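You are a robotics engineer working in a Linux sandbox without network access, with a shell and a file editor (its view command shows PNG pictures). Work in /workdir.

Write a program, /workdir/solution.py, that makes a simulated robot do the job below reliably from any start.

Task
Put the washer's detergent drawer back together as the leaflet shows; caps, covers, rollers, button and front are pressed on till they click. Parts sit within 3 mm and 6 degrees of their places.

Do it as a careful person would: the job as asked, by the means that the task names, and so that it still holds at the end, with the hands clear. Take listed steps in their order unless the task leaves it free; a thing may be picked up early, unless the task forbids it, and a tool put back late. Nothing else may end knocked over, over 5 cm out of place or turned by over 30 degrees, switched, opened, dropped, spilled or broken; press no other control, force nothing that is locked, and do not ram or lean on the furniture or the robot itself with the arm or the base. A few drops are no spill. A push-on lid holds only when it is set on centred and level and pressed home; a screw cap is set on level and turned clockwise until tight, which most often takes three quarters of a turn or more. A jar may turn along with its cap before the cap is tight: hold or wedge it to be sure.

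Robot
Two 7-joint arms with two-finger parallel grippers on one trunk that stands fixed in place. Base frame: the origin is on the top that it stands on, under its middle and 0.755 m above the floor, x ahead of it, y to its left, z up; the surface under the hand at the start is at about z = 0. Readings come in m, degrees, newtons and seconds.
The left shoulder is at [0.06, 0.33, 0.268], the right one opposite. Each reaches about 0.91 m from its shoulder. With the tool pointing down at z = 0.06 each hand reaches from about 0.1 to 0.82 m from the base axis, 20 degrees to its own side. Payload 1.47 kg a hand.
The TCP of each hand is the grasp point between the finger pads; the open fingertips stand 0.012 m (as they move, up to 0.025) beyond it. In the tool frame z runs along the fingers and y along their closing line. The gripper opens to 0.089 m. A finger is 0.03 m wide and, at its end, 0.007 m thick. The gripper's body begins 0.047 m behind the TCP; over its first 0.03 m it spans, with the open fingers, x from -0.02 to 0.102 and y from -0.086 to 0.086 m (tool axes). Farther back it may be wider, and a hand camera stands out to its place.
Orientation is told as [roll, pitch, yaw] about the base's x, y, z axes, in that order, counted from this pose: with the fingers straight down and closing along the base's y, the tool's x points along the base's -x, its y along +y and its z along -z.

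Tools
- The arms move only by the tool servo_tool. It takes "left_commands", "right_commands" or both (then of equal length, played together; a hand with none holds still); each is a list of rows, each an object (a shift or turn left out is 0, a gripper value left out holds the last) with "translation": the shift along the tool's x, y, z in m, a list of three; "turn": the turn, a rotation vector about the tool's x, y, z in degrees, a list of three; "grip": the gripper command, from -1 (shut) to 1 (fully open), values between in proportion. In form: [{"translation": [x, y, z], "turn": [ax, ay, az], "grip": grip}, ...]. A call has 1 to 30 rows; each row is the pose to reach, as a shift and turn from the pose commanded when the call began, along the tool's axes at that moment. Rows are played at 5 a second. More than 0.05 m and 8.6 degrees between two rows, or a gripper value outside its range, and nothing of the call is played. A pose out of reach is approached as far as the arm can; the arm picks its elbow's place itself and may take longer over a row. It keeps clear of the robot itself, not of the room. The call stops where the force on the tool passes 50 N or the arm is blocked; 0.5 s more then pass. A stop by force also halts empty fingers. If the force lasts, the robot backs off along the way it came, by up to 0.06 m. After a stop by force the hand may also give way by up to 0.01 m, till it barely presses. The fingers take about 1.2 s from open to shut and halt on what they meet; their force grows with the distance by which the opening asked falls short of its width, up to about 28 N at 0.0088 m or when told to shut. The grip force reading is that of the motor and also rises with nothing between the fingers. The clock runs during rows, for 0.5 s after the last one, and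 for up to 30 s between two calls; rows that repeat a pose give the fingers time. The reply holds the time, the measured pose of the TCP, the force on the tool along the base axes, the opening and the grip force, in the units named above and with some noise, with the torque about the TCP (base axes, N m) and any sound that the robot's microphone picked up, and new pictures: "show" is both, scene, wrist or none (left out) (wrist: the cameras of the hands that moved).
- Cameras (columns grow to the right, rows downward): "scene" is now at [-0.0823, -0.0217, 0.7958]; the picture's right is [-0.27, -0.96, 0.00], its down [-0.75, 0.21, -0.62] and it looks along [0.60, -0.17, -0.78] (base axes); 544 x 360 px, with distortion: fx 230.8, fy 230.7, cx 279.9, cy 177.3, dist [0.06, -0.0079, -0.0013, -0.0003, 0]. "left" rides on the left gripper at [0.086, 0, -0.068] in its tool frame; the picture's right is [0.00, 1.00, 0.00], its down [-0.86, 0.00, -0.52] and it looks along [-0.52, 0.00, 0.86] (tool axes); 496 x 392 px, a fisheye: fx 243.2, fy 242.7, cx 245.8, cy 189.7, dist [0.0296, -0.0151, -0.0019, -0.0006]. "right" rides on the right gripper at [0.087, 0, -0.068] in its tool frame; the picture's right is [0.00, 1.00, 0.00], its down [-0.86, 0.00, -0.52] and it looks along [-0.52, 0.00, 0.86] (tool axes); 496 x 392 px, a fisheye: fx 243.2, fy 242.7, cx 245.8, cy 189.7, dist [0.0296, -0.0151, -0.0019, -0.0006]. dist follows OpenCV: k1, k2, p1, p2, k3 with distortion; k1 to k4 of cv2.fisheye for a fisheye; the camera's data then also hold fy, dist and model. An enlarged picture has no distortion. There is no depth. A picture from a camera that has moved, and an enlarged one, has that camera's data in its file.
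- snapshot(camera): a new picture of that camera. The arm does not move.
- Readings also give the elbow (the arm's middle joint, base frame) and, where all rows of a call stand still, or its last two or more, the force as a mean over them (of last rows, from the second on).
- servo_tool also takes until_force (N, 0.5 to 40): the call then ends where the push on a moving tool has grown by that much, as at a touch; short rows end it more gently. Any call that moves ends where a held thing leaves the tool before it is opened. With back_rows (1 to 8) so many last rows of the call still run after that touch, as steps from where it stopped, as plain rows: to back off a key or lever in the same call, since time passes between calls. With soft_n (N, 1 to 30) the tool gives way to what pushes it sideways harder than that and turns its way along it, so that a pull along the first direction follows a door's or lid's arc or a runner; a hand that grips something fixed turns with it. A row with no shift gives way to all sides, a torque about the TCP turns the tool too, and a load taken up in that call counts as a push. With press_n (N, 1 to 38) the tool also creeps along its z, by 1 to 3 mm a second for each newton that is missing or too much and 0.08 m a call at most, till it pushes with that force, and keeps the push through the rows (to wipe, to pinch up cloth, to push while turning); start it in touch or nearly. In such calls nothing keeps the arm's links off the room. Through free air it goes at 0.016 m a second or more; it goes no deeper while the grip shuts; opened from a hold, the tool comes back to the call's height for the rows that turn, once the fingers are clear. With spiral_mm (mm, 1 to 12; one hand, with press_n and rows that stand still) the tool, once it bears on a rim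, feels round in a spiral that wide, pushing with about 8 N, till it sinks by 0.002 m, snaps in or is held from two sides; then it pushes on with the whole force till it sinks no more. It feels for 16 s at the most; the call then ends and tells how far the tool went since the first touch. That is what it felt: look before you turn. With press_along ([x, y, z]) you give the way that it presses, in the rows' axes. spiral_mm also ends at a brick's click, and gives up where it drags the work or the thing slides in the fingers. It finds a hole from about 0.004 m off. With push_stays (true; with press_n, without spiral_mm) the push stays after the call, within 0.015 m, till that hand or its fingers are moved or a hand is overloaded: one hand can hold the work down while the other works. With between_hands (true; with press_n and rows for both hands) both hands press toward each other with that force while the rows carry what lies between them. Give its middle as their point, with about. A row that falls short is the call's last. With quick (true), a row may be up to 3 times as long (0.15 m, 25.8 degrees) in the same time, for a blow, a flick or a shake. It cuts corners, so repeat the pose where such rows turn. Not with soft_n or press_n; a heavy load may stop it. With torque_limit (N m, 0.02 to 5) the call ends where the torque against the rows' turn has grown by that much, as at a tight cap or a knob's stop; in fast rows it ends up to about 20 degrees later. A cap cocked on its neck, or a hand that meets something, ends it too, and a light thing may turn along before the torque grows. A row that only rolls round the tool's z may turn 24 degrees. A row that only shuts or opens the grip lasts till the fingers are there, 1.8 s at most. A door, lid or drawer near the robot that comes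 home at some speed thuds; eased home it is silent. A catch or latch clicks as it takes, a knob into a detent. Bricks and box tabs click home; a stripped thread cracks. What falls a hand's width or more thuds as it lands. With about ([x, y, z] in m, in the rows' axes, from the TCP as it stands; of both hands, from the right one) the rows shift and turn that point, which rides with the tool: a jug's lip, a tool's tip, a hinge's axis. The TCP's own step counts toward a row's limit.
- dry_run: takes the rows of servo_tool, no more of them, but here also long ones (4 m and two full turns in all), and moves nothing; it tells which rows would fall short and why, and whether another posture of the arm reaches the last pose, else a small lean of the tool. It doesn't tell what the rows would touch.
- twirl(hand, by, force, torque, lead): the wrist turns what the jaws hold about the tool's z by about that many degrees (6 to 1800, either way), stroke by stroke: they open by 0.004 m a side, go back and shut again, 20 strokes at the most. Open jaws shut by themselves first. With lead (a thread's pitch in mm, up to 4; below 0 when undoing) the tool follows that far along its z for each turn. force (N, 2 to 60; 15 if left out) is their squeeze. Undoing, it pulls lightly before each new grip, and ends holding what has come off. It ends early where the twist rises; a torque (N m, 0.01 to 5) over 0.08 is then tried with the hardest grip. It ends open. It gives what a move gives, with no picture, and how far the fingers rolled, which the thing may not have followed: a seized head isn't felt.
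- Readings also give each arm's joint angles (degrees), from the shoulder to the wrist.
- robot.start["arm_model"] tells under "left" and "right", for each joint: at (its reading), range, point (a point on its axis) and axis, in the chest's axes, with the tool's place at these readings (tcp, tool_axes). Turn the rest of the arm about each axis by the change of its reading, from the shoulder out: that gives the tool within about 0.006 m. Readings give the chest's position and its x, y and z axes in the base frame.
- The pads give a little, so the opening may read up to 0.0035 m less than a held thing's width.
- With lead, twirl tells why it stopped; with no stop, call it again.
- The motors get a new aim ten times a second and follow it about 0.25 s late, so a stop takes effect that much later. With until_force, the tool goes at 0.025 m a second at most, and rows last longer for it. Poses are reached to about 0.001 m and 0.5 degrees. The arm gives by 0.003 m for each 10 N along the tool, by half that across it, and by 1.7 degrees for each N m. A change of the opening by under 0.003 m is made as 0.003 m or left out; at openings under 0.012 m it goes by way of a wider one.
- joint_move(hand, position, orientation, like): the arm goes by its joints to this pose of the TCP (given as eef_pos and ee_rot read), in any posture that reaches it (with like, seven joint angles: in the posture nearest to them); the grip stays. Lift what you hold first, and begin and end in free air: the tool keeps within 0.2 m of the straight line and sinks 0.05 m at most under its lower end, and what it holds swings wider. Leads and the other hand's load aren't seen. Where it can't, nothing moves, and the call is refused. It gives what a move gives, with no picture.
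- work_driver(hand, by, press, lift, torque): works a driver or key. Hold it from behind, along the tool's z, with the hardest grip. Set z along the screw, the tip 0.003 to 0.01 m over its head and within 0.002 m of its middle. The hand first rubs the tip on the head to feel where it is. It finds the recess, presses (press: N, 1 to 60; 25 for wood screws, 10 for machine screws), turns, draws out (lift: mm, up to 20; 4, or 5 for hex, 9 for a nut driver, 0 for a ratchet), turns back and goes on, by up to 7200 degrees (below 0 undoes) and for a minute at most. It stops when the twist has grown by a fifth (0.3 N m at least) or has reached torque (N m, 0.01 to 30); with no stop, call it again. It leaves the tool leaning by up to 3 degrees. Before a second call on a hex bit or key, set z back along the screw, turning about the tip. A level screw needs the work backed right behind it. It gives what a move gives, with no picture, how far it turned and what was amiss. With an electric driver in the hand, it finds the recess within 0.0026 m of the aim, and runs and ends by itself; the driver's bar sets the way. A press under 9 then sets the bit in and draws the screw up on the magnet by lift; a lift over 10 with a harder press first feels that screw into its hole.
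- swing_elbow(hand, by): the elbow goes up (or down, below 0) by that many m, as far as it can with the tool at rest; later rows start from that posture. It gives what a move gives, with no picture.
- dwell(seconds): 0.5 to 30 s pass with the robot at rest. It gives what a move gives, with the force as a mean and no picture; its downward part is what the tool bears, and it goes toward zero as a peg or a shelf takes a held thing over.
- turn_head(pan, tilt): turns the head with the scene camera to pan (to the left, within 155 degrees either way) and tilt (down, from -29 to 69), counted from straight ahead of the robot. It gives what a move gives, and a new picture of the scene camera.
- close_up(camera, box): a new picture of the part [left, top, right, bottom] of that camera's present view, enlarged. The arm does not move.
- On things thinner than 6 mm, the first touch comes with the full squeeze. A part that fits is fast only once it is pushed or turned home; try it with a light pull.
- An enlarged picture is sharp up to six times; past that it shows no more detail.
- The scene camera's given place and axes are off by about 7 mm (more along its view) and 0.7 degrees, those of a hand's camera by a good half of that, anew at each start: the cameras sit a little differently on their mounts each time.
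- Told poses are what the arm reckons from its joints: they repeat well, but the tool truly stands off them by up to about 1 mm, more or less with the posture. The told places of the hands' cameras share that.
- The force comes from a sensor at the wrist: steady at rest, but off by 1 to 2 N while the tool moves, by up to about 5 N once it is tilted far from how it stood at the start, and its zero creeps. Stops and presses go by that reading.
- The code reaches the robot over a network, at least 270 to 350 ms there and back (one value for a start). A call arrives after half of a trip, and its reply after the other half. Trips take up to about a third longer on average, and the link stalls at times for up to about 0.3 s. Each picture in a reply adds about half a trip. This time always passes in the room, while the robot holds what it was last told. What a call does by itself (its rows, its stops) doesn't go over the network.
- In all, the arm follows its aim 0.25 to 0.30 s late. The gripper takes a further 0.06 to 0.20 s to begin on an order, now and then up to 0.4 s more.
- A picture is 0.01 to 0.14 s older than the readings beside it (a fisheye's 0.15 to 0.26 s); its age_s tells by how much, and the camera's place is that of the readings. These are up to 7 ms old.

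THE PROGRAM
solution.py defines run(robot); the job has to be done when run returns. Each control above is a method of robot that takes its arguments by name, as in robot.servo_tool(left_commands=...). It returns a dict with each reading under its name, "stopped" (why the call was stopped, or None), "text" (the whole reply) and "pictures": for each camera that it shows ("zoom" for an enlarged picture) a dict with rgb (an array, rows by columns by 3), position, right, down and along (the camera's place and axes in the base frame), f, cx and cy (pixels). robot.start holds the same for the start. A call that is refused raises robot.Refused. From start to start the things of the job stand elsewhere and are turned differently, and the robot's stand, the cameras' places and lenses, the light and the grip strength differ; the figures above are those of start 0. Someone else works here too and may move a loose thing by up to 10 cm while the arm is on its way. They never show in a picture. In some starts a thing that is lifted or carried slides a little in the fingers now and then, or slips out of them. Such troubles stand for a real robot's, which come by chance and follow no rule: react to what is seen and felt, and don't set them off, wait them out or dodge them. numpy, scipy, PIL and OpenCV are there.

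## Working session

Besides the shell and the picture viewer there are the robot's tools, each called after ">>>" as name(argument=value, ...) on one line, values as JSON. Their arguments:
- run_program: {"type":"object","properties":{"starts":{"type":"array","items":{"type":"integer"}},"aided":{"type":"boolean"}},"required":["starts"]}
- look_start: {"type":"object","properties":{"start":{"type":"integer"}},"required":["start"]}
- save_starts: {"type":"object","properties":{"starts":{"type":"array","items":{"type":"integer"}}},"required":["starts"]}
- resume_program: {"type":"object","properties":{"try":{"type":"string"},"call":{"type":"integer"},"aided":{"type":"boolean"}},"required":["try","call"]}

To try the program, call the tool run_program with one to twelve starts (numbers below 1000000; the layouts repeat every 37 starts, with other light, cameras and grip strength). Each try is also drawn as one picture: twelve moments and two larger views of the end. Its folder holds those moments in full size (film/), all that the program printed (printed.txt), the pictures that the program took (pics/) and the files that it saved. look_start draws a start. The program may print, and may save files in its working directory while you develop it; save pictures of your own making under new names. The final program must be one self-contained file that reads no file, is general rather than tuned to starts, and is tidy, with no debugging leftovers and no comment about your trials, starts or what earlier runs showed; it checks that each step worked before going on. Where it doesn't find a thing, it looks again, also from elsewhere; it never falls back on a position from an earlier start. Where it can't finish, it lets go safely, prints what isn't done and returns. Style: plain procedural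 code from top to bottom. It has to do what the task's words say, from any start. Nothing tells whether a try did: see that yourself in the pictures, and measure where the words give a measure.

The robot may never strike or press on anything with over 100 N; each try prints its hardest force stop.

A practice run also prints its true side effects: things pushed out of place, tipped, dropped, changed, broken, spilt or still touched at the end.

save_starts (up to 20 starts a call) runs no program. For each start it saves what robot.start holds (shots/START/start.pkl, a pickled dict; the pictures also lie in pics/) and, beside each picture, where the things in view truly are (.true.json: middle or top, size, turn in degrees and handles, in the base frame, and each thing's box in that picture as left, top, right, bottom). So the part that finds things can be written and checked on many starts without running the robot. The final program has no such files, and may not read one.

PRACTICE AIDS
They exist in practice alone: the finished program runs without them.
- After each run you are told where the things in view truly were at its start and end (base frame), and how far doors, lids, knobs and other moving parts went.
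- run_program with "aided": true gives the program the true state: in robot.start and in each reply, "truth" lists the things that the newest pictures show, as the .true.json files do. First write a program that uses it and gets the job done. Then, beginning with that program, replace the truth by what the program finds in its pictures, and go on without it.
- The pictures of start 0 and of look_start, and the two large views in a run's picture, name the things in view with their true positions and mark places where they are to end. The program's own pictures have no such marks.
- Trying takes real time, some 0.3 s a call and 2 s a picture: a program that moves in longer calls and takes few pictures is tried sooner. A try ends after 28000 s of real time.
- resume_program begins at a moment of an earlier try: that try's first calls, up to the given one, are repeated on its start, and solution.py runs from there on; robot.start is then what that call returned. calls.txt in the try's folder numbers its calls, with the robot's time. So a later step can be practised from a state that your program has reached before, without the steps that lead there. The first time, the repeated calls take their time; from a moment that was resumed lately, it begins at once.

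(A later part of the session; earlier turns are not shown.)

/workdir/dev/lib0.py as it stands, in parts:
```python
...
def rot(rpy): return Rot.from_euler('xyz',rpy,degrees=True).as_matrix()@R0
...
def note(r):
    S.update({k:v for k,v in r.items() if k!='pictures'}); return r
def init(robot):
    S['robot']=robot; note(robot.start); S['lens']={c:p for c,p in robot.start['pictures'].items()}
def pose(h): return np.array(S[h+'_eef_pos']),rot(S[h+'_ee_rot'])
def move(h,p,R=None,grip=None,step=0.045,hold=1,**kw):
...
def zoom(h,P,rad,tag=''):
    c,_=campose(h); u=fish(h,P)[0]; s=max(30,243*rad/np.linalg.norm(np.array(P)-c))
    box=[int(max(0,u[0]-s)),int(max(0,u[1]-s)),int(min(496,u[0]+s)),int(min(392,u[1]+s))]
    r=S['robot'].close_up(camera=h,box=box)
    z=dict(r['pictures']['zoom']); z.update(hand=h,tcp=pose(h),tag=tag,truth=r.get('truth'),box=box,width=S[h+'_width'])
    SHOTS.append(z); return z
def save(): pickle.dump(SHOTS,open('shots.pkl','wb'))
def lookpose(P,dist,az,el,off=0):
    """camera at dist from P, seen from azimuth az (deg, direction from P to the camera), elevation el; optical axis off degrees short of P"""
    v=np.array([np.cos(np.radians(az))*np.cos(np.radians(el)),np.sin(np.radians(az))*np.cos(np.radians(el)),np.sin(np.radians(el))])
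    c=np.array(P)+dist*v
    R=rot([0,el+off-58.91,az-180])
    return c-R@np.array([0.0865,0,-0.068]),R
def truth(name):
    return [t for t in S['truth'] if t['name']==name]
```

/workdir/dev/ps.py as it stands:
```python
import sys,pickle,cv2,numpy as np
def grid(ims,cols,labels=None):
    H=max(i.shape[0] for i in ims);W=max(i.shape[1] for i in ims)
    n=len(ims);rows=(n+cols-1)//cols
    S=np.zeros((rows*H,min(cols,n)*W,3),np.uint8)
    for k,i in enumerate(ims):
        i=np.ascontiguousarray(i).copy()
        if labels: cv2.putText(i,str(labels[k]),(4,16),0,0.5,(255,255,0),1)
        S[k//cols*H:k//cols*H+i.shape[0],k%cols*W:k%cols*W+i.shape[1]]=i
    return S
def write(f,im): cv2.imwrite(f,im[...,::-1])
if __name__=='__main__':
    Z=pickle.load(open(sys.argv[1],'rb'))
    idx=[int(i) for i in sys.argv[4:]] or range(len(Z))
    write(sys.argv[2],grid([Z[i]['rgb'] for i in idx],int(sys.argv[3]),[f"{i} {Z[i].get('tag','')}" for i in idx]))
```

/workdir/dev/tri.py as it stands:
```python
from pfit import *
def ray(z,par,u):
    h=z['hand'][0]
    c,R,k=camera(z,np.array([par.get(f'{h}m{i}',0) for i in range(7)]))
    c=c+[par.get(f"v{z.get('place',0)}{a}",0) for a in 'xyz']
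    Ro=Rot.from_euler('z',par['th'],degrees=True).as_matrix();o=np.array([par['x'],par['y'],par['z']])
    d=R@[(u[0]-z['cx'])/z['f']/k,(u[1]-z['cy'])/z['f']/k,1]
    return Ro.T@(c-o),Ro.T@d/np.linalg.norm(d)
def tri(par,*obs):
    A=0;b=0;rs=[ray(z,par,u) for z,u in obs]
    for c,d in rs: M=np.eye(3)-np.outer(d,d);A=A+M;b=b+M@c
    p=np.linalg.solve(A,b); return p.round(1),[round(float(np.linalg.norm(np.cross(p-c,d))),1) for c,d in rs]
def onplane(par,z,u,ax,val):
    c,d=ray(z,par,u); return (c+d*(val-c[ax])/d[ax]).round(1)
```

>>> run_program(starts=[5,2,3], aided=true)

```text
start 5: the program ran to its end; ended at 44 s after 26 calls; force stops 0; side effects: soap drawer leaflet is still touched; picture: runs/006_start5/film.png
truly, at the start (base frame, m): detergent drawer middle [0.535, -0.137, 0.024], turned 85.0 degrees; liquid gate middle [0.513, -0.534, 0.035], turned 90.0 degrees; powder baffle middle [0.514, -0.454, 0.035], turned 90.0 degrees; prewash divider middle [0.514, -0.379, 0.035], turned 90.0 degrees; bleach cup middle [0.475, 0.06, 0.031], turned 90.0 degrees; softener cup middle [0.475, 0.133, 0.031], turned 90.0 degrees; yellow siphon cap middle [0.493, 0.207, 0.036], turned 90.0 degrees; yellow cup cover middle [0.578, 0.064, 0.018], turned 90.0 degrees; guide roller middle [0.579, -0.461, 0.012], turned 90.0 degrees; blue siphon cap middle [0.437, 0.207, 0.036], turned 90.0 degrees; blue cup cover middle [0.578, 0.137, 0.018], turned 90.0 degrees; guide roller middle [0.579, -0.397, 0.012], turned 90.0 degrees; release button middle [0.57, 0.215, 0.019], turned 90.0 degrees; drawer front panel middle [0.446, -0.459, 0.04], turned 90.0 degrees; detergent drawer leaflet middle [0.26, -0.15, 0.133], turned 90.0 degrees; green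 drying tray middle [0.51, 0.145, 0.006], turned 90.0 degrees
truly, at the end (base frame, m): detergent drawer middle [0.535, -0.137, 0.024], turned 85.0 degrees; liquid gate middle [0.513, -0.534, 0.035], turned 90.0 degrees; powder baffle middle [0.514, -0.454, 0.035], turned 90.0 degrees; prewash divider middle [0.514, -0.379, 0.035], turned 90.0 degrees; bleach cup middle [0.475, 0.06, 0.031], turned 90.0 degrees; softener cup middle [0.475, 0.133, 0.031], turned 90.0 degrees; yellow siphon cap middle [0.493, 0.207, 0.036], turned 90.0 degrees; yellow cup cover middle [0.578, 0.064, 0.018], turned 90.0 degrees; guide roller middle [0.579, -0.461, 0.012], turned 90.0 degrees; blue siphon cap middle [0.437, 0.207, 0.036], turned 90.0 degrees; blue cup cover middle [0.578, 0.137, 0.018], turned 90.0 degrees; guide roller middle [0.579, -0.397, 0.012], turned 90.0 degrees; release button middle [0.57, 0.215, 0.019], turned 90.0 degrees; drawer front panel middle [0.446, -0.459, 0.04], turned 90.0 degrees; detergent drawer leaflet middle [0.261, -0.15, 0.133], turned 90.0 degrees; green drying tray middle [0.51, 0.145, 0.006], turned 90.0 degrees
{'name': 'detergent drawer leaflet', 'centre': [0.26, -0.15, 0.133], 'size': [0.42, 0.193, 0.265], 'yaw': 90.0, 'tilt': 0, 'foot_top_z': [0.0, 0.265]}
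left 90 25 [0.26       0.14836143 0.33417911] [0.2601, 0.1486, 0.3334] [-40.4, -65.7, 21.3, 150.0, 60.1, 113.3, 70.6] None
left 135 30 [0.06222778 0.04777222 0.35941747] [0.0622, 0.0476, 0.3594] [91.7, -60.4, 15.5, 150.1, -20.0, 68.1, -118.7] None
left 50 30 [0.42308254 0.0443542  0.34441747] [0.4231, 0.0444, 0.3443] [29.0, 2.9, -9.6, 100.2, 36.5, 92.4, 65.5] None
right -90 25 [ 0.26       -0.44836143  0.33417911] [0.2595, -0.4479, 0.3341] [-81.1, -23.4, 19.4, 124.6, 26.9, 117.5, 27.7] None
right -50 35 [ 0.4106178  -0.3294993   0.36572537] [0.4107, -0.3298, 0.3663] [-60.8, -4.9, 43.7, 99.3, 22.4, 112.5, 35.2] None
right -130 35 [ 0.1093822  -0.3294993   0.36572537] [0.1098, -0.3295, 0.3654] [-109.4, -68.3, -2.4, 139.6, 13.4, 139.8, 28.3] None

start 2: the program ran to its end; ended at 32 s after 20 calls; force stops 0; side effects: none; picture: runs/006_start2/film.png
truly, at the start (base frame, m): detergent drawer middle [0.561, -0.236, 0.024], turned 91.0 degrees; liquid gate middle [0.581, -0.64, 0.035], turned 94.0 degrees; powder baffle middle [0.575, -0.561, 0.035], turned 94.0 degrees; prewash divider middle [0.57, -0.486, 0.035], turned 94.0 degrees; bleach cup middle [0.525, -0.04, 0.031], turned 90.0 degrees; softener cup middle [0.525, 0.033, 0.031], turned 90.0 degrees; yellow siphon cap middle [0.543, 0.107, 0.036], turned 90.0 degrees; yellow cup cover middle [0.628, -0.036, 0.018], turned 90.0 degrees; guide roller middle [0.64, -0.563, 0.012], turned 94.0 degrees; blue siphon cap middle [0.487, 0.107, 0.036], turned 90.0 degrees; blue cup cover middle [0.628, 0.037, 0.018], turned 90.0 degrees; guide roller middle [0.636, -0.499, 0.012], turned 94.0 degrees; release button middle [0.62, 0.115, 0.019], turned 90.0 degrees; drawer front panel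 middle [0.507, -0.571, 0.04], turned 94.0 degrees; green drying tray middle [0.56, 0.045, 0.006], turned 90.0 degrees; detergent drawer leaflet middle [0.609, -0.21, 0.099], turned 98.0 degrees
truly, at the end (base frame, m): detergent drawer middle [0.561, -0.236, 0.024], turned 91.0 degrees; liquid gate middle [0.581, -0.64, 0.035], turned 94.0 degrees; powder baffle middle [0.575, -0.561, 0.035], turned 94.0 degrees; prewash divider middle [0.57, -0.486, 0.035], turned 94.0 degrees; bleach cup middle [0.525, -0.04, 0.031], turned 90.0 degrees; softener cup middle [0.525, 0.033, 0.031], turned 90.0 degrees; yellow siphon cap middle [0.543, 0.107, 0.036], turned 90.0 degrees; yellow cup cover middle [0.628, -0.036, 0.018], turned 90.0 degrees; guide roller middle [0.64, -0.563, 0.012], turned 94.0 degrees; blue siphon cap middle [0.487, 0.107, 0.036], turned 90.0 degrees; blue cup cover middle [0.628, 0.037, 0.018], turned 90.0 degrees; guide roller middle [0.636, -0.499, 0.012], turned 94.0 degrees; release button middle [0.62, 0.115, 0.019], turned 90.0 degrees; drawer front panel middle [0.507, -0.571, 0.04], turned 94.0 degrees; detergent drawer leaflet middle [0.609, -0.21, 0.099], turned 98.0 degrees; green drying tray middle [0.575, -0.566, 0.009], turned 94.0 degrees
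{'name': 'detergent drawer leaflet', 'centre': [0.609, -0.21, 0.099], 'size': [0.42, 0.193, 0.265], 'yaw': 98.0, 'tilt': 89, 'foot_top_z': [0.0, 0.198]}
left 90 25 [0.609      0.08836143 0.30017911] [0.6089, 0.088, 0.3008] [14.8, 16.2, -6.4, 94.5, 49.0, 69.6, 80.9] None
left 135 30 [ 0.41122778 -0.01222778  0.32541747] [0.4115, -0.0126, 0.3263] [-14.9, -37.5, 51.5, 135.6, 54.9, 38.9, 140.3] None
refused 50 30 it found no way there; nothing moved
refused -90 25 it found no way there; nothing moved
refused -50 35 it found no way there; nothing moved
right -130 35 [ 0.4583822  -0.3894993   0.33172537] [0.4577, -0.3895, 0.3321] [-68.2, -30.3, 32.8, 128.8, 50.5, 81.3, 80.9] None

start 3: the program ran to its end; ended at 48 s after 24 calls; force stops 0; side effects: none; picture: runs/006_start3/film.png
truly, at the start (base frame, m): detergent drawer middle [0.57, -0.137, 0.024], turned 101.0 degrees; liquid gate middle [0.574, -0.536, 0.035], turned 86.0 degrees; powder baffle middle [0.579, -0.456, 0.035], turned 86.0 degrees; prewash divider middle [0.585, -0.381, 0.035], turned 86.0 degrees; bleach cup middle [0.525, 0.06, 0.031], turned 90.0 degrees; softener cup middle [0.525, 0.133, 0.031], turned 90.0 degrees; yellow siphon cap middle [0.543, 0.207, 0.036], turned 90.0 degrees; yellow cup cover middle [0.628, 0.064, 0.018], turned 90.0 degrees; guide roller middle [0.644, -0.468, 0.012], turned 86.0 degrees; blue siphon cap middle [0.487, 0.207, 0.036], turned 90.0 degrees; blue cup cover middle [0.628, 0.137, 0.018], turned 90.0 degrees; guide roller middle [0.648, -0.404, 0.012], turned 86.0 degrees; release button middle [0.62, 0.215, 0.019], turned 90.0 degrees; drawer front panel middle [0.511, -0.457, 0.04], turned 86.0 degrees; green drying tray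 middle [0.579, -0.461, 0.009], turned 86.0 degrees; detergent drawer leaflet middle [0.423, -0.146, 0.104], turned 109.0 degrees
truly, at the end (base frame, m): liquid gate middle [0.574, -0.536, 0.035], turned 86.0 degrees; powder baffle middle [0.579, -0.456, 0.035], turned 86.0 degrees; prewash divider middle [0.585, -0.381, 0.035], turned 86.0 degrees; bleach cup middle [0.525, 0.06, 0.031], turned 90.0 degrees; softener cup middle [0.525, 0.133, 0.031], turned 90.0 degrees; yellow siphon cap middle [0.543, 0.207, 0.036], turned 90.0 degrees; yellow cup cover middle [0.628, 0.064, 0.018], turned 90.0 degrees; guide roller middle [0.644, -0.468, 0.012], turned 86.0 degrees; blue siphon cap middle [0.487, 0.207, 0.036], turned 90.0 degrees; blue cup cover middle [0.628, 0.137, 0.018], turned 90.0 degrees; guide roller middle [0.648, -0.404, 0.012], turned 86.0 degrees; release button middle [0.62, 0.215, 0.019], turned 90.0 degrees; drawer front panel middle [0.511, -0.457, 0.04], turned 86.0 degrees; detergent drawer leaflet middle [0.423, -0.146, 0.104], turned 109.0 degrees; juice jug middle [0.02, 0.22, 0.065], turned 180.0 degrees
{'name': 'detergent drawer leaflet', 'centre': [0.423, -0.146, 0.104], 'size': [0.42, 0.193, 0.265], 'yaw': 109.0, 'tilt': 107, 'foot_top_z': [-0.039, 0.246]}
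left 90 25 [0.423      0.15236143 0.30517911] [0.4228, 0.152, 0.3048] [-16.2, -21.7, 17.1, 133.4, 52.2, 76.1, 72.2] None
left 135 30 [0.22522778 0.05177222 0.33041747] [0.2253, 0.0521, 0.3306] [83.4, -63.3, -11.7, 158.4, -36.3, 53.7, -136.2] None
refused 50 30 it found no way there; nothing moved
right -90 25 [ 0.423      -0.44436143  0.30517911] [0.4234, -0.4446, 0.3048] [-36.0, -1.4, -3.1, 111.3, 33.1, 99.1, 47.8] None
right -50 35 [ 0.5736178  -0.3254993   0.33672537] [0.5726, -0.3261, 0.3371] [-35.7, 37.4, 44.8, 58.4, 2.8, 112.7, 57.7] None
right -130 35 [ 0.2723822  -0.3254993   0.33672537] [0.2726, -0.3252, 0.3367] [-41.0, -67.1, 0.3, 151.7, 34.3, 95.0, 92.4] None
```

```bash
cd /workdir/dev; python3 -c "
from ps import *
ims=[];lab=[]
for s,idx in((5,[0,1,2,3,4,6]),(2,[0,1,2]),(3,[0,2,3])):
    Z=pickle.load(open(f'../runs/006_start{s}/shots.pkl','rb'))
    for i in idx: ims.append(cv2.resize(Z[i]['rgb'],(496,496)));lab.append(f\"{s}:{i} {Z[i]['tag']} {Z[i]['rgb'].shape}\")
write('a.png',grid(ims,4,lab))"
```

```text
(no output)
```

View /workdir/dev/a.png

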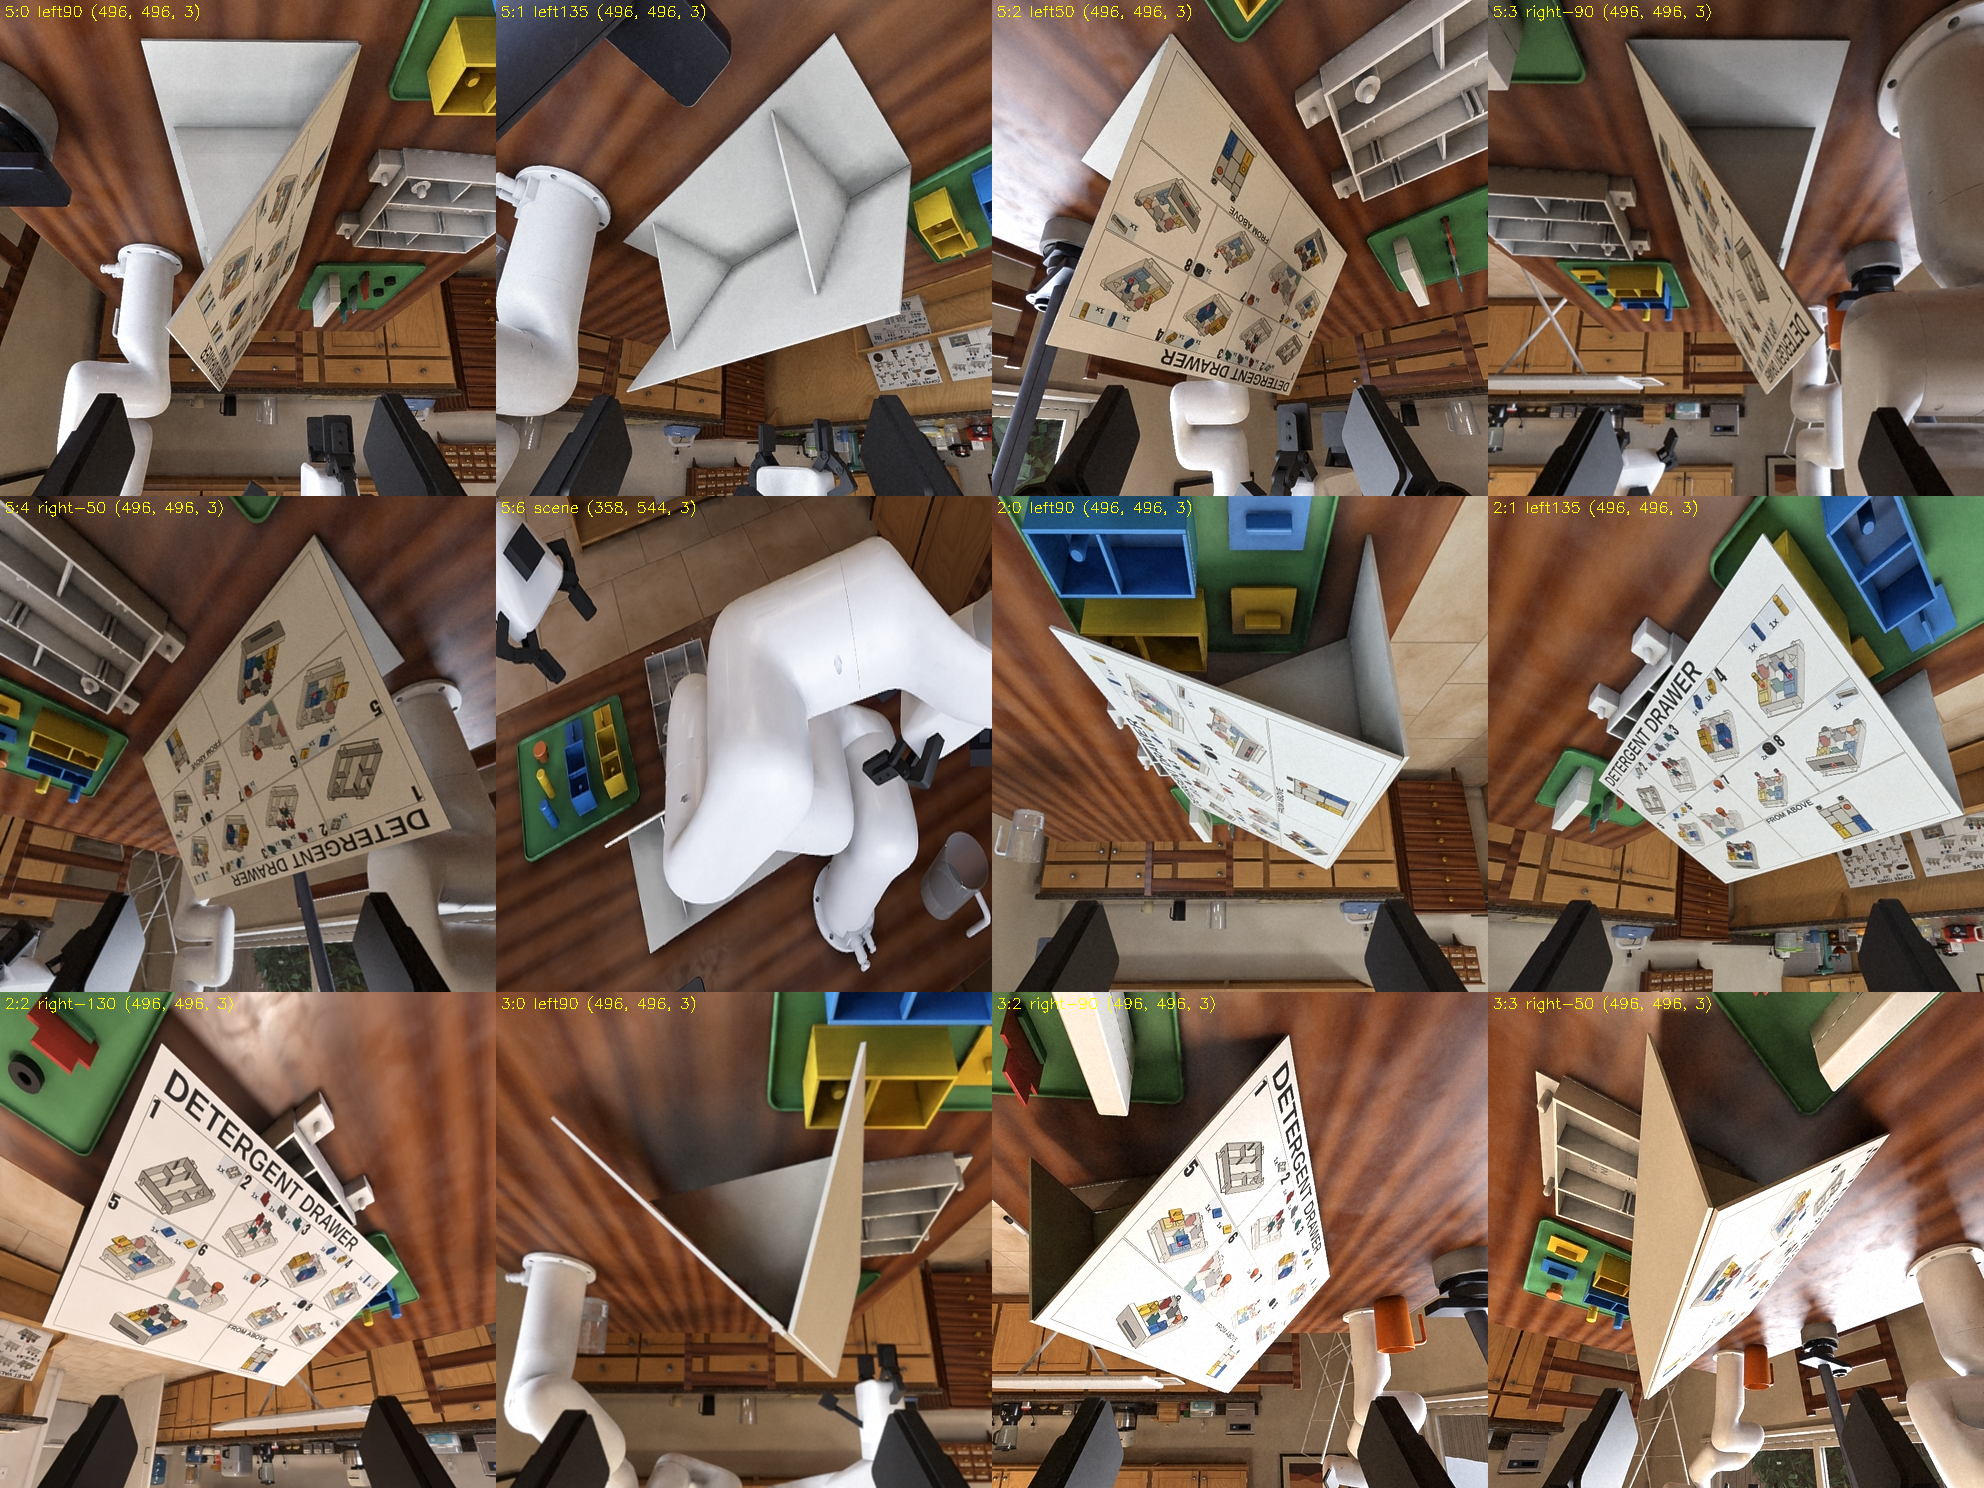

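```bash
cd /workdir/dev; cat > f6.py <<'E'
from tri import *
Z=pickle.load(open('../runs/006_start5/shots.pkl','rb'))
dp=pickle.load(open('drawer_par.pkl','rb'))
par={k:v for k,v in dp.items() if k.startswith('rm')}; par.update(lm0=-.19,lm1=2.67,lm2=-7.7,lm3=.02,lm4=.04,lm5=.06,x=260,y=-150,z=0,th=0)
print('base back L',tri(par,(Z[0],(142,41)),(Z[1],(338,34)),(Z[2],(89,161))))
print('base front L',tri(par,(Z[0],(359,42)),(Z[1],(414,163)),(Z[2],(179,35))))
print('top L',tri(par,(Z[0],(167,328)),(Z[1],(403,316)),(Z[2],(55,345))))
print('top R',tri(par,(Z[0],(222,389)),(Z[1],(132,391)),(Z[2],(296,394)),(Z[4],(450,332))))
print('front R',tri(par,(Z[2],(355,257)),(Z[4],(314,39)),(Z[3],(139,42))))
print('back R',tri(par,(Z[1],(128,241)),(Z[4],(404,163)),(Z[3],(361,41))))
print('gusset L back',tri(par,(Z[0],(176,127)),(Z[1],(276,111))))
print('gusset L inner',tri(par,(Z[0],(310,127)),(Z[1],(352,200))))
print('gusset L top',tri(par,(Z[0],(208,263)),(Z[1],(322,293))))
print('gusset R back',tri(par,(Z[3],(328,128)),(Z[1],(159,224))))
print('gusset R top',tri(par,(Z[3],(297,266)),(Z[1],(179,348))))
E
python3 f6.py; python3 -c "
from ps import *
Z=pickle.load(open('../runs/006_start3/shots.pkl','rb'));Y=pickle.load(open('../runs/006_start5/shots.pkl','rb'))
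f=lambda im,x,y:cv2.resize(im[max(0,y-50):y+50,x-50:x+50],(400,400),interpolation=cv2.INTER_CUBIC)
write('a.png',grid([f(Z[0]['rgb'],300,345),f(Z[3]['rgb'],225,215),f(Y[0]['rgb'],350,50)],3))"
```

```text
base back L (array([-96.4, 211. ,   1.4]), [1.1, 0.6, 0.8])
base front L (array([ 95. , 210.8,   1.2]), [1.1, 0.3, 1.0])
top L (array([-54.2, 210. , 266.5]), [1.6, 1.6, 0.2])
top R (array([ -53.3, -208.8,  262.9]), [4.5, 1.9, 1.1, 2.6])
front R (array([  95.3, -211. ,    8.6]), [1.3, 1.9, 1.9])
back R (array([ -96.4, -209.1,    0.4]), [0.3, 0.9, 0.9])
gusset L back (array([-8.370e+01,  1.259e+02, -1.000e-01]), [0.1, 0.1])
gusset L inner (array([ 67.6, 137.3,  21.5]), [7.1, 7.1])
gusset L top (array([-34.2, 139.9, 196.7]), [16.4, 16.4])
gusset R back (array([ -84.8, -126.4,    4.4]), [2.0, 2.0])
gusset R top (array([ -29.5, -147.6,  192.4]), [15.0, 15.0])
```

View /workdir/dev/a.png

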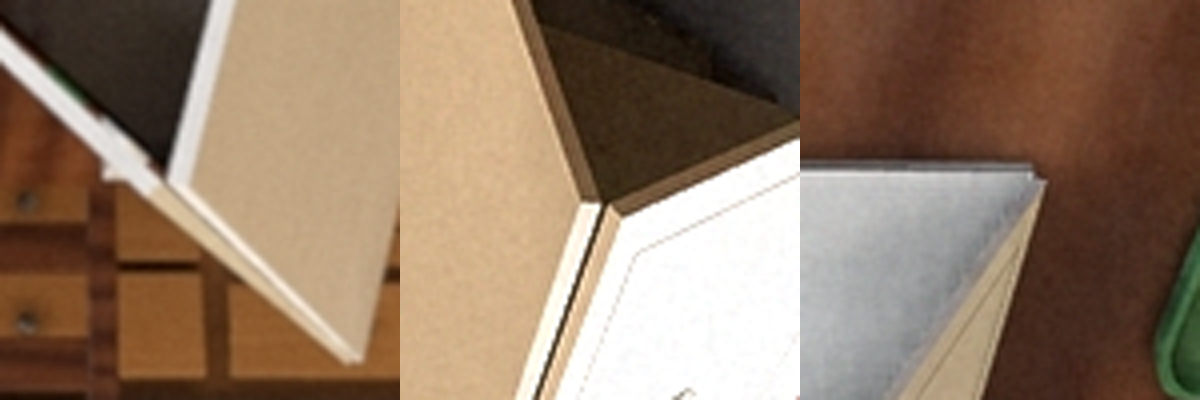

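```bash
cd /workdir; cat > solution.py <<'E'
import sys; sys.path.insert(0,'/workdir/dev')
from lib0 import *
def run(robot):
    init(robot)
    h='right'
    move(h,[0.665,-0.33,0.3],grip=-1)
    move(h,[0.64,-0.10,0.3],rot([0,0,90]))
    move(h,[0.64,-0.10,0.14])
    for x in np.arange(0.60,0.40,-0.025):
        r=move(h,[x,-0.10+(x-0.64)*0.33,0.14],step=0.01); print(r['right_eef_pos'],r['right_contact_force'],r['stopped'])
    p,_=pose(h)
    move(h,p+[0.03,0,0]); move(h,p+[0.03,0,0.2],show='scene')
    print(truth('detergent drawer leaflet'))
E
```

```text
(no output)
```

>>> run_program(starts=[3], aided=true)

```text
start 3: the program ran to its end; ended at 24 s after 13 calls; force stops 0; side effects: none; picture: runs/007_start3/film.png
truly, at the start (base frame, m): detergent drawer middle [0.57, -0.137, 0.024], turned 101.0 degrees; liquid gate middle [0.574, -0.536, 0.035], turned 86.0 degrees; powder baffle middle [0.579, -0.456, 0.035], turned 86.0 degrees; prewash divider middle [0.585, -0.381, 0.035], turned 86.0 degrees; bleach cup middle [0.525, 0.06, 0.031], turned 90.0 degrees; softener cup middle [0.525, 0.133, 0.031], turned 90.0 degrees; yellow siphon cap middle [0.543, 0.207, 0.036], turned 90.0 degrees; yellow cup cover middle [0.628, 0.064, 0.018], turned 90.0 degrees; guide roller middle [0.644, -0.468, 0.012], turned 86.0 degrees; blue siphon cap middle [0.487, 0.207, 0.036], turned 90.0 degrees; blue cup cover middle [0.628, 0.137, 0.018], turned 90.0 degrees; guide roller middle [0.648, -0.404, 0.012], turned 86.0 degrees; release button middle [0.62, 0.215, 0.019], turned 90.0 degrees; drawer front panel middle [0.511, -0.457, 0.04], turned 86.0 degrees; green drying tray middle [0.579, -0.461, 0.009], turned 86.0 degrees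; detergent drawer leaflet middle [0.423, -0.146, 0.104], turned 109.0 degrees
truly, at the end (base frame, m): detergent drawer middle [0.484, -0.172, 0.024], turned 97.0 degrees; liquid gate middle [0.574, -0.536, 0.035], turned 86.0 degrees; powder baffle middle [0.579, -0.456, 0.035], turned 86.0 degrees; prewash divider middle [0.585, -0.381, 0.035], turned 86.0 degrees; bleach cup middle [0.525, 0.06, 0.031], turned 90.0 degrees; softener cup middle [0.525, 0.133, 0.031], turned 90.0 degrees; yellow siphon cap middle [0.543, 0.207, 0.036], turned 90.0 degrees; yellow cup cover middle [0.628, 0.064, 0.018], turned 90.0 degrees; guide roller middle [0.644, -0.468, 0.012], turned 86.0 degrees; blue siphon cap middle [0.487, 0.207, 0.036], turned 90.0 degrees; blue cup cover middle [0.628, 0.137, 0.018], turned 90.0 degrees; guide roller middle [0.648, -0.404, 0.012], turned 86.0 degrees; release button middle [0.62, 0.215, 0.019], turned 90.0 degrees; drawer front panel middle [0.511, -0.457, 0.04], turned 86.0 degrees; detergent drawer leaflet middle [0.229, -0.194, 0.086], turned 97.0 degrees; green drying tray middle [0.56, 0.145, 0.006], turned 90.0 degrees
[0.6005, -0.1132, 0.1399] [1.1, 0.1, 0.9] None
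[0.5748, -0.1222, 0.1401] [0.8, 0.4, 0.1] None
[0.5496, -0.129, 0.1394] [0.1, 0.2, -0.2] None
[0.5258, -0.1384, 0.1402] [0.3, -0.1, 0.6] None
[0.4993, -0.146, 0.1404] [1.0, -0.3, 1.2] None
[0.4752, -0.1543, 0.1398] [0.7, 0.2, 1.1] None
[0.4499, -0.1633, 0.1399] [1.4, 0.0, 2.1] None
[0.4251, -0.1711, 0.1395] [1.2, 1.2, 1.6] None
[{'name': 'detergent drawer leaflet', 'centre': [0.229, -0.194, 0.086], 'size': [0.42, 0.193, 0.265], 'yaw': 97.0, 'tilt': 104, 'foot_top_z': [-0.039, 0.212]}]
```

```bash
cd /workdir; cat > solution.py <<'E'
import sys; sys.path.insert(0,'/workdir/dev')
from lib0 import *
def run(robot):
    init(robot)
    h='left'
    move(h,[0.27,0.2,0.3],grip=-1)
    move(h,[0.27,0.2,0.07])
    for y in np.arange(0.12,-0.03,-0.025):
        r=move(h,[0.27,y,0.07],step=0.01); print(r['left_eef_pos'],r['left_contact_force'],r['stopped'])
    move(h,[0.27,0.2,0.07]); move(h,[0.4,0.4,0.2])
    move(h,[0.5,0.32,0.2]); move(h,[0.5,0.32,0.03])
    move(h,[0.5,0.262,0.2]); move(h,[0.5,0.262,0.031]); r=move(h,[0.5,0.36,0.031],step=0.01);print(r['left_eef_pos'],r['left_contact_force'],r['stopped'])
    move(h,[0.5,0.36,0.25],show='both')
E
```

```text
(no output)
```

>>> run_program(starts=[5], aided=true)

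```text
start 5: the program ran to its end; ended at 34 s after 16 calls; force stops 0; side effects: none; picture: runs/008_start5/film.png
truly, at the start (base frame, m): detergent drawer middle [0.535, -0.137, 0.024], turned 85.0 degrees; liquid gate middle [0.513, -0.534, 0.035], turned 90.0 degrees; powder baffle middle [0.514, -0.454, 0.035], turned 90.0 degrees; prewash divider middle [0.514, -0.379, 0.035], turned 90.0 degrees; bleach cup middle [0.475, 0.06, 0.031], turned 90.0 degrees; softener cup middle [0.475, 0.133, 0.031], turned 90.0 degrees; yellow siphon cap middle [0.493, 0.207, 0.036], turned 90.0 degrees; yellow cup cover middle [0.578, 0.064, 0.018], turned 90.0 degrees; guide roller middle [0.579, -0.461, 0.012], turned 90.0 degrees; blue siphon cap middle [0.437, 0.207, 0.036], turned 90.0 degrees; blue cup cover middle [0.578, 0.137, 0.018], turned 90.0 degrees; guide roller middle [0.579, -0.397, 0.012], turned 90.0 degrees; release button middle [0.57, 0.215, 0.019], turned 90.0 degrees; drawer front panel middle [0.446, -0.459, 0.04], turned 90.0 degrees; detergent drawer leaflet middle [0.26, -0.15, 0.133], turned 90.0 degrees; green drying tray middle [0.51, 0.145, 0.006], turned 90.0 degrees
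truly, at the end (base frame, m): detergent drawer middle [0.535, -0.137, 0.024], turned 85.0 degrees; liquid gate middle [0.513, -0.534, 0.035], turned 90.0 degrees; powder baffle middle [0.514, -0.454, 0.035], turned 90.0 degrees; prewash divider middle [0.514, -0.379, 0.035], turned 90.0 degrees; bleach cup middle [0.472, 0.156, 0.031], turned 90.0 degrees; softener cup middle [0.473, 0.229, 0.031], turned 90.0 degrees; yellow siphon cap middle [0.491, 0.303, 0.036], turned 90.0 degrees; yellow cup cover middle [0.575, 0.159, 0.018], turned 90.0 degrees; guide roller middle [0.579, -0.461, 0.012], turned 90.0 degrees; blue siphon cap middle [0.435, 0.303, 0.036], turned 90.0 degrees; blue cup cover middle [0.576, 0.232, 0.018], turned 90.0 degrees; guide roller middle [0.579, -0.397, 0.012], turned 90.0 degrees; release button middle [0.568, 0.31, 0.019], turned 90.0 degrees; drawer front panel middle [0.446, -0.459, 0.04], turned 90.0 degrees; green drying tray middle [0.508, 0.24, 0.006], turned 90.0 degrees; detergent drawer leaflet middle [0.265, -0.263, 0.133], turned 89.0 degrees
[0.27, 0.1199, 0.0698] [0.1, 0.1, -0.1] None
[0.2694, 0.0953, 0.0705] [-0.1, 0.3, -0.1] None
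[0.2704, 0.0692, 0.0699] [0.1, 1.0, 0.3] None
[0.2702, 0.0457, 0.0702] [-0.1, 0.2, 0.0] None
[0.27, 0.0192, 0.0698] [0.1, 0.1, 0.0] None
[0.2701, -0.0046, 0.0701] [0.1, 0.9, 0.3] None
[0.4992, 0.3612, 0.031] [-0.6, -1.5, 0.1] None
```

```bash
cd /workdir; cat > solution.py <<'E'
import sys; sys.path.insert(0,'/workdir/dev')
from lib0 import *
def run(robot):
    init(robot)
    h='right'
    r=note(robot.joint_move(hand=h,position=[0.52,-0.2,0.25],orientation=[0,0,180],like=[15,0,0,90,0,90,15])); print(r['text'])
    r=note(robot.joint_move(hand='left',position=[0.45,0.2,0.3],orientation=[0,0,90],like=[15,0,0,90,0,90,90])); print(r['left_joint angles'])
    for p,yaw in [([0.5,-0.55,0.15],90),([0.55,-0.2,0.12],270),([0.45,-0.1,0.15],180),([0.55,0.05,0.15],180),([0.45,-0.5,0.15],90),([0.52,-0.2,0.15],180)]:
        r=move(h,p,rot([0,0,180]));r=move(h,p,rot([0,0,yaw]));print(p,yaw,r['right_eef_pos'],r['right_ee_rot'],r['right_joint angles'],r['right_elbow'],r['time_s'])
    for d in [[0,0,0]]*2+[[.0002,0,0]]*5+[[-.0002,0,0]]*5+[[0,.0003,0]]*4+[[0,-.0003,0]]*4+[[0,0,.0003]]*3+[[0,0,-.0003]]*3:
        r=note(robot.servo_tool(right_commands=[{'translation':d}])); print(d,r['right_eef_pos'],r['right_ee_rot'],r['right_contact_force'])
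    for i in range(4):
        r=move(h,[0.5,-0.15,0.2],rot([0,0,180]));print(r['right_eef_pos'],r['right_ee_rot'])
    p,R=lookpose([0.5,-0.15,0.2],0.3,90,25,off=-15)
    r=move('left',p,R); print(r['left_eef_pos'],r['left_ee_rot'],r['stopped'])
    r=move(h,[0.5,-0.15,0.2],rot([0,0,90]))
    for g in (1,0.5,0,-0.5,-0.75,-1):
        r=note(robot.servo_tool(right_commands=[{'grip':g}]*3)); print(g,r['right_width'],r['right_gripper_force'],r['time_s'])
        z=zoom('left',[0.5,-0.15,0.22],0.09,f'g{g}'); z['other']=pose(h); z['w']=r['right_width']
        z=zoom('right',[0.5,-0.15,0.185],0.06,f'g{g}')
    r=move(h,[0.5,-0.15,0.2],rot([0,0,180]))
    z=zoom('left',[0.5,-0.15,0.22],0.11,'side'); z['other']=pose(h); z['w']=r['right_width']
    r=move(h,[0.5,-0.15,0.2],rot([0,0,180]),grip=1,hold=8)
    z=zoom('left',[0.5,-0.15,0.22],0.11,'side'); z['other']=pose(h); z['w']=r['right_width']
    save()
E
```

```text
(no output)
```

>>> run_program(starts=[5], aided=true)

```text
start 5: the program ran to its end; ended at 106 s after 68 calls; force stops 0; side effects: none; picture: runs/009_start5/film.png
truly, at the start (base frame, m): detergent drawer middle [0.535, -0.137, 0.024], turned 85.0 degrees; liquid gate middle [0.513, -0.534, 0.035], turned 90.0 degrees; powder baffle middle [0.514, -0.454, 0.035], turned 90.0 degrees; prewash divider middle [0.514, -0.379, 0.035], turned 90.0 degrees; bleach cup middle [0.475, 0.06, 0.031], turned 90.0 degrees; softener cup middle [0.475, 0.133, 0.031], turned 90.0 degrees; yellow siphon cap middle [0.493, 0.207, 0.036], turned 90.0 degrees; yellow cup cover middle [0.578, 0.064, 0.018], turned 90.0 degrees; guide roller middle [0.579, -0.461, 0.012], turned 90.0 degrees; blue siphon cap middle [0.437, 0.207, 0.036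], turned 90.0 degrees; blue cup cover middle [0.578, 0.137, 0.018], turned 90.0 degrees; guide roller middle [0.579, -0.397, 0.012], turned 90.0 degrees; release button middle [0.57, 0.215, 0.019], turned 90.0 degrees; drawer front panel middle [0.446, -0.459, 0.04], turned 90.0 degrees; detergent drawer leaflet middle [0.26, -0.15, 0.133], turned 90.0 degrees; green drying tray middle [0.51, 0.145, 0.006], turned 90.0 degrees
truly, at the end (base frame, m): detergent drawer middle [0.535, -0.137, 0.024], turned 85.0 degrees; liquid gate middle [0.513, -0.534, 0.035], turned 90.0 degrees; powder baffle middle [0.514, -0.454, 0.035], turned 90.0 degrees; prewash divider middle [0.514, -0.379, 0.035], turned 90.0 degrees; bleach cup middle [0.475, 0.06, 0.031], turned 90.0 degrees; softener cup middle [0.475, 0.133, 0.031], turned 90.0 degrees; yellow siphon cap middle [0.493, 0.207, 0.036], turned 90.0 degrees; yellow cup cover middle [0.578, 0.064, 0.018], turned 90.0 degrees; guide roller middle [0.579, -0.461, 0.012], turned 90.0 degrees; blue siphon cap middle [0.437, 0.207, 0.036], turned 90.0 degrees; blue cup cover middle [0.578, 0.137, 0.018], turned 90.0 degrees; guide roller middle [0.579, -0.397, 0.012], turned 90.0 degrees; release button middle [0.57, 0.215, 0.019], turned 90.0 degrees; drawer front panel middle [0.446, -0.459, 0.04], turned 90.0 degrees; detergent drawer leaflet middle [0.26, -0.15, 0.133], turned 90.0 degrees; green drying tray middle [0.51, 0.145, 0.006], turned 90.0 degrees
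] 36.5
[0.52, -0.2, 0.15] 180 [0.5198, -0.2005, 0.1498] [0.3, -0.1, -179.9] [18.7, 7.0, -2.9, 122.0, 0.1, 51.2, 15.6] [0.1442, -0.3041, 0.5518] 41.2
[0, 0, 0] [0.5199, -0.2005, 0.1499] [0.3, -0.1, -179.9] [-0.3, 0.1, 0.4]
[0, 0, 0] [0.5199, -0.2005, 0.1499] [0.3, -0.1, -179.9] [-0.3, 0.0, 0.3]
[0.0002, 0, 0] [0.5208, -0.2006, 0.1499] [0.3, -0.1, -179.9] [-0.5, 0.2, 0.2]
[0.0002, 0, 0] [0.5207, -0.2006, 0.15] [0.3, -0.1, -179.9] [-0.5, 0.1, 0.3]
[0.0002, 0, 0] [0.5207, -0.2006, 0.15] [0.3, -0.1, -179.9] [-0.6, 0.3, 0.2]
[0.0002, 0, 0] [0.5207, -0.2006, 0.15] [0.3, -0.1, -179.9] [-0.6, 0.3, 0.2]
[0.0002, 0, 0] [0.5207, -0.2006, 0.15] [0.3, -0.1, -179.9] [-0.5, 0.1, 0.3]
[-0.0002, 0, 0] [0.5207, -0.2006, 0.15] [0.3, -0.1, -179.9] [-0.6, 0.2, 0.2]
[-0.0002, 0, 0] [0.5207, -0.2006, 0.15] [0.3, -0.1, -179.9] [-0.6, 0.2, 0.2]
[-0.0002, 0, 0] [0.5207, -0.2006, 0.15] [0.3, -0.1, -179.9] [-0.6, 0.2, 0.3]
[-0.0002, 0, 0] [0.5207, -0.2006, 0.15] [0.3, -0.1, -179.9] [-0.6, 0.2, 0.3]
[-0.0002, 0, 0] [0.5207, -0.2006, 0.15] [0.3, -0.1, -179.9] [-0.6, 0.1, 0.3]
[0, 0.0003, 0] [0.5207, -0.2006, 0.15] [0.3, -0.1, -179.9] [-0.5, 0.1, 0.2]
[0, 0.0003, 0] [0.5207, -0.2006, 0.15] [0.3, -0.1, -179.9] [-0.6, 0.2, 0.3]
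[0, 0.0003, 0] [0.5205, -0.2017, 0.1498] [0.3, -0.1, -179.9] [-0.6, 0.0, 0.3]
[0, 0.0003, 0] [0.5205, -0.2016, 0.1498] [0.3, -0.1, -179.9] [-0.5, 0.2, 0.1]
[0, -0.0003, 0] [0.5205, -0.2016, 0.1498] [0.3, -0.1, -179.9] [-0.6, 0.0, 0.3]
[0, -0.0003, 0] [0.5205, -0.2016, 0.1498] [0.3, -0.1, -179.9] [-0.8, 0.0, -0.1]
[0, -0.0003, 0] [0.5208, -0.2007, 0.1498] [0.3, -0.1, -179.9] [-0.5, 0.1, 0.1]
[0, -0.0003, 0] [0.5208, -0.2008, 0.1498] [0.3, -0.1, -179.9] [-0.5, 0.0, 0.1]
[0, 0, 0.0003] [0.5208, -0.2008, 0.1498] [0.3, -0.1, -179.9] [-0.5, 0.2, 0.0]
[0, 0, 0.0003] [0.5208, -0.2008, 0.1498] [0.3, -0.1, -179.9] [-0.5, 0.1, 0.0]
[0, 0, 0.0003] [0.5208, -0.2008, 0.1498] [0.3, -0.1, -179.9] [-0.6, 0.0, 0.1]
[0, 0, -0.0003] [0.5208, -0.2008, 0.1498] [0.3, -0.1, -179.9] [-0.4, 0.1, 0.1]
[0, 0, -0.0003] [0.5208, -0.2008, 0.1498] [0.3, -0.1, -179.9] [-0.5, 0.1, 0.0]
[0, 0, -0.0003] [0.5208, -0.2008, 0.1498] [0.3, -0.1, -179.9] [-0.6, 0.1, -0.1]
[0.4995, -0.1495, 0.2002] [-0.2, 0.2, 179.9]
[0.4999, -0.1501, 0.1999] [0.3, 0.0, 179.9]
[0.4999, -0.1503, 0.1999] [-0.4, -0.3, 179.9]
[0.5006, -0.1497, 0.2] [0.3, 0.0, -179.6]
[0.4996, 0.0135, 0.347] [0.1, -49.1, -90.1] None
1 0.0888 0.2 83.9
0.5 0.0668 0.0 86.9
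0 0.0449 0.0 89.9
-0.5 0.022 0.1 92.6
-0.75 0.0108 0.1 95.4
-1 0.0 22.6 98.2
```

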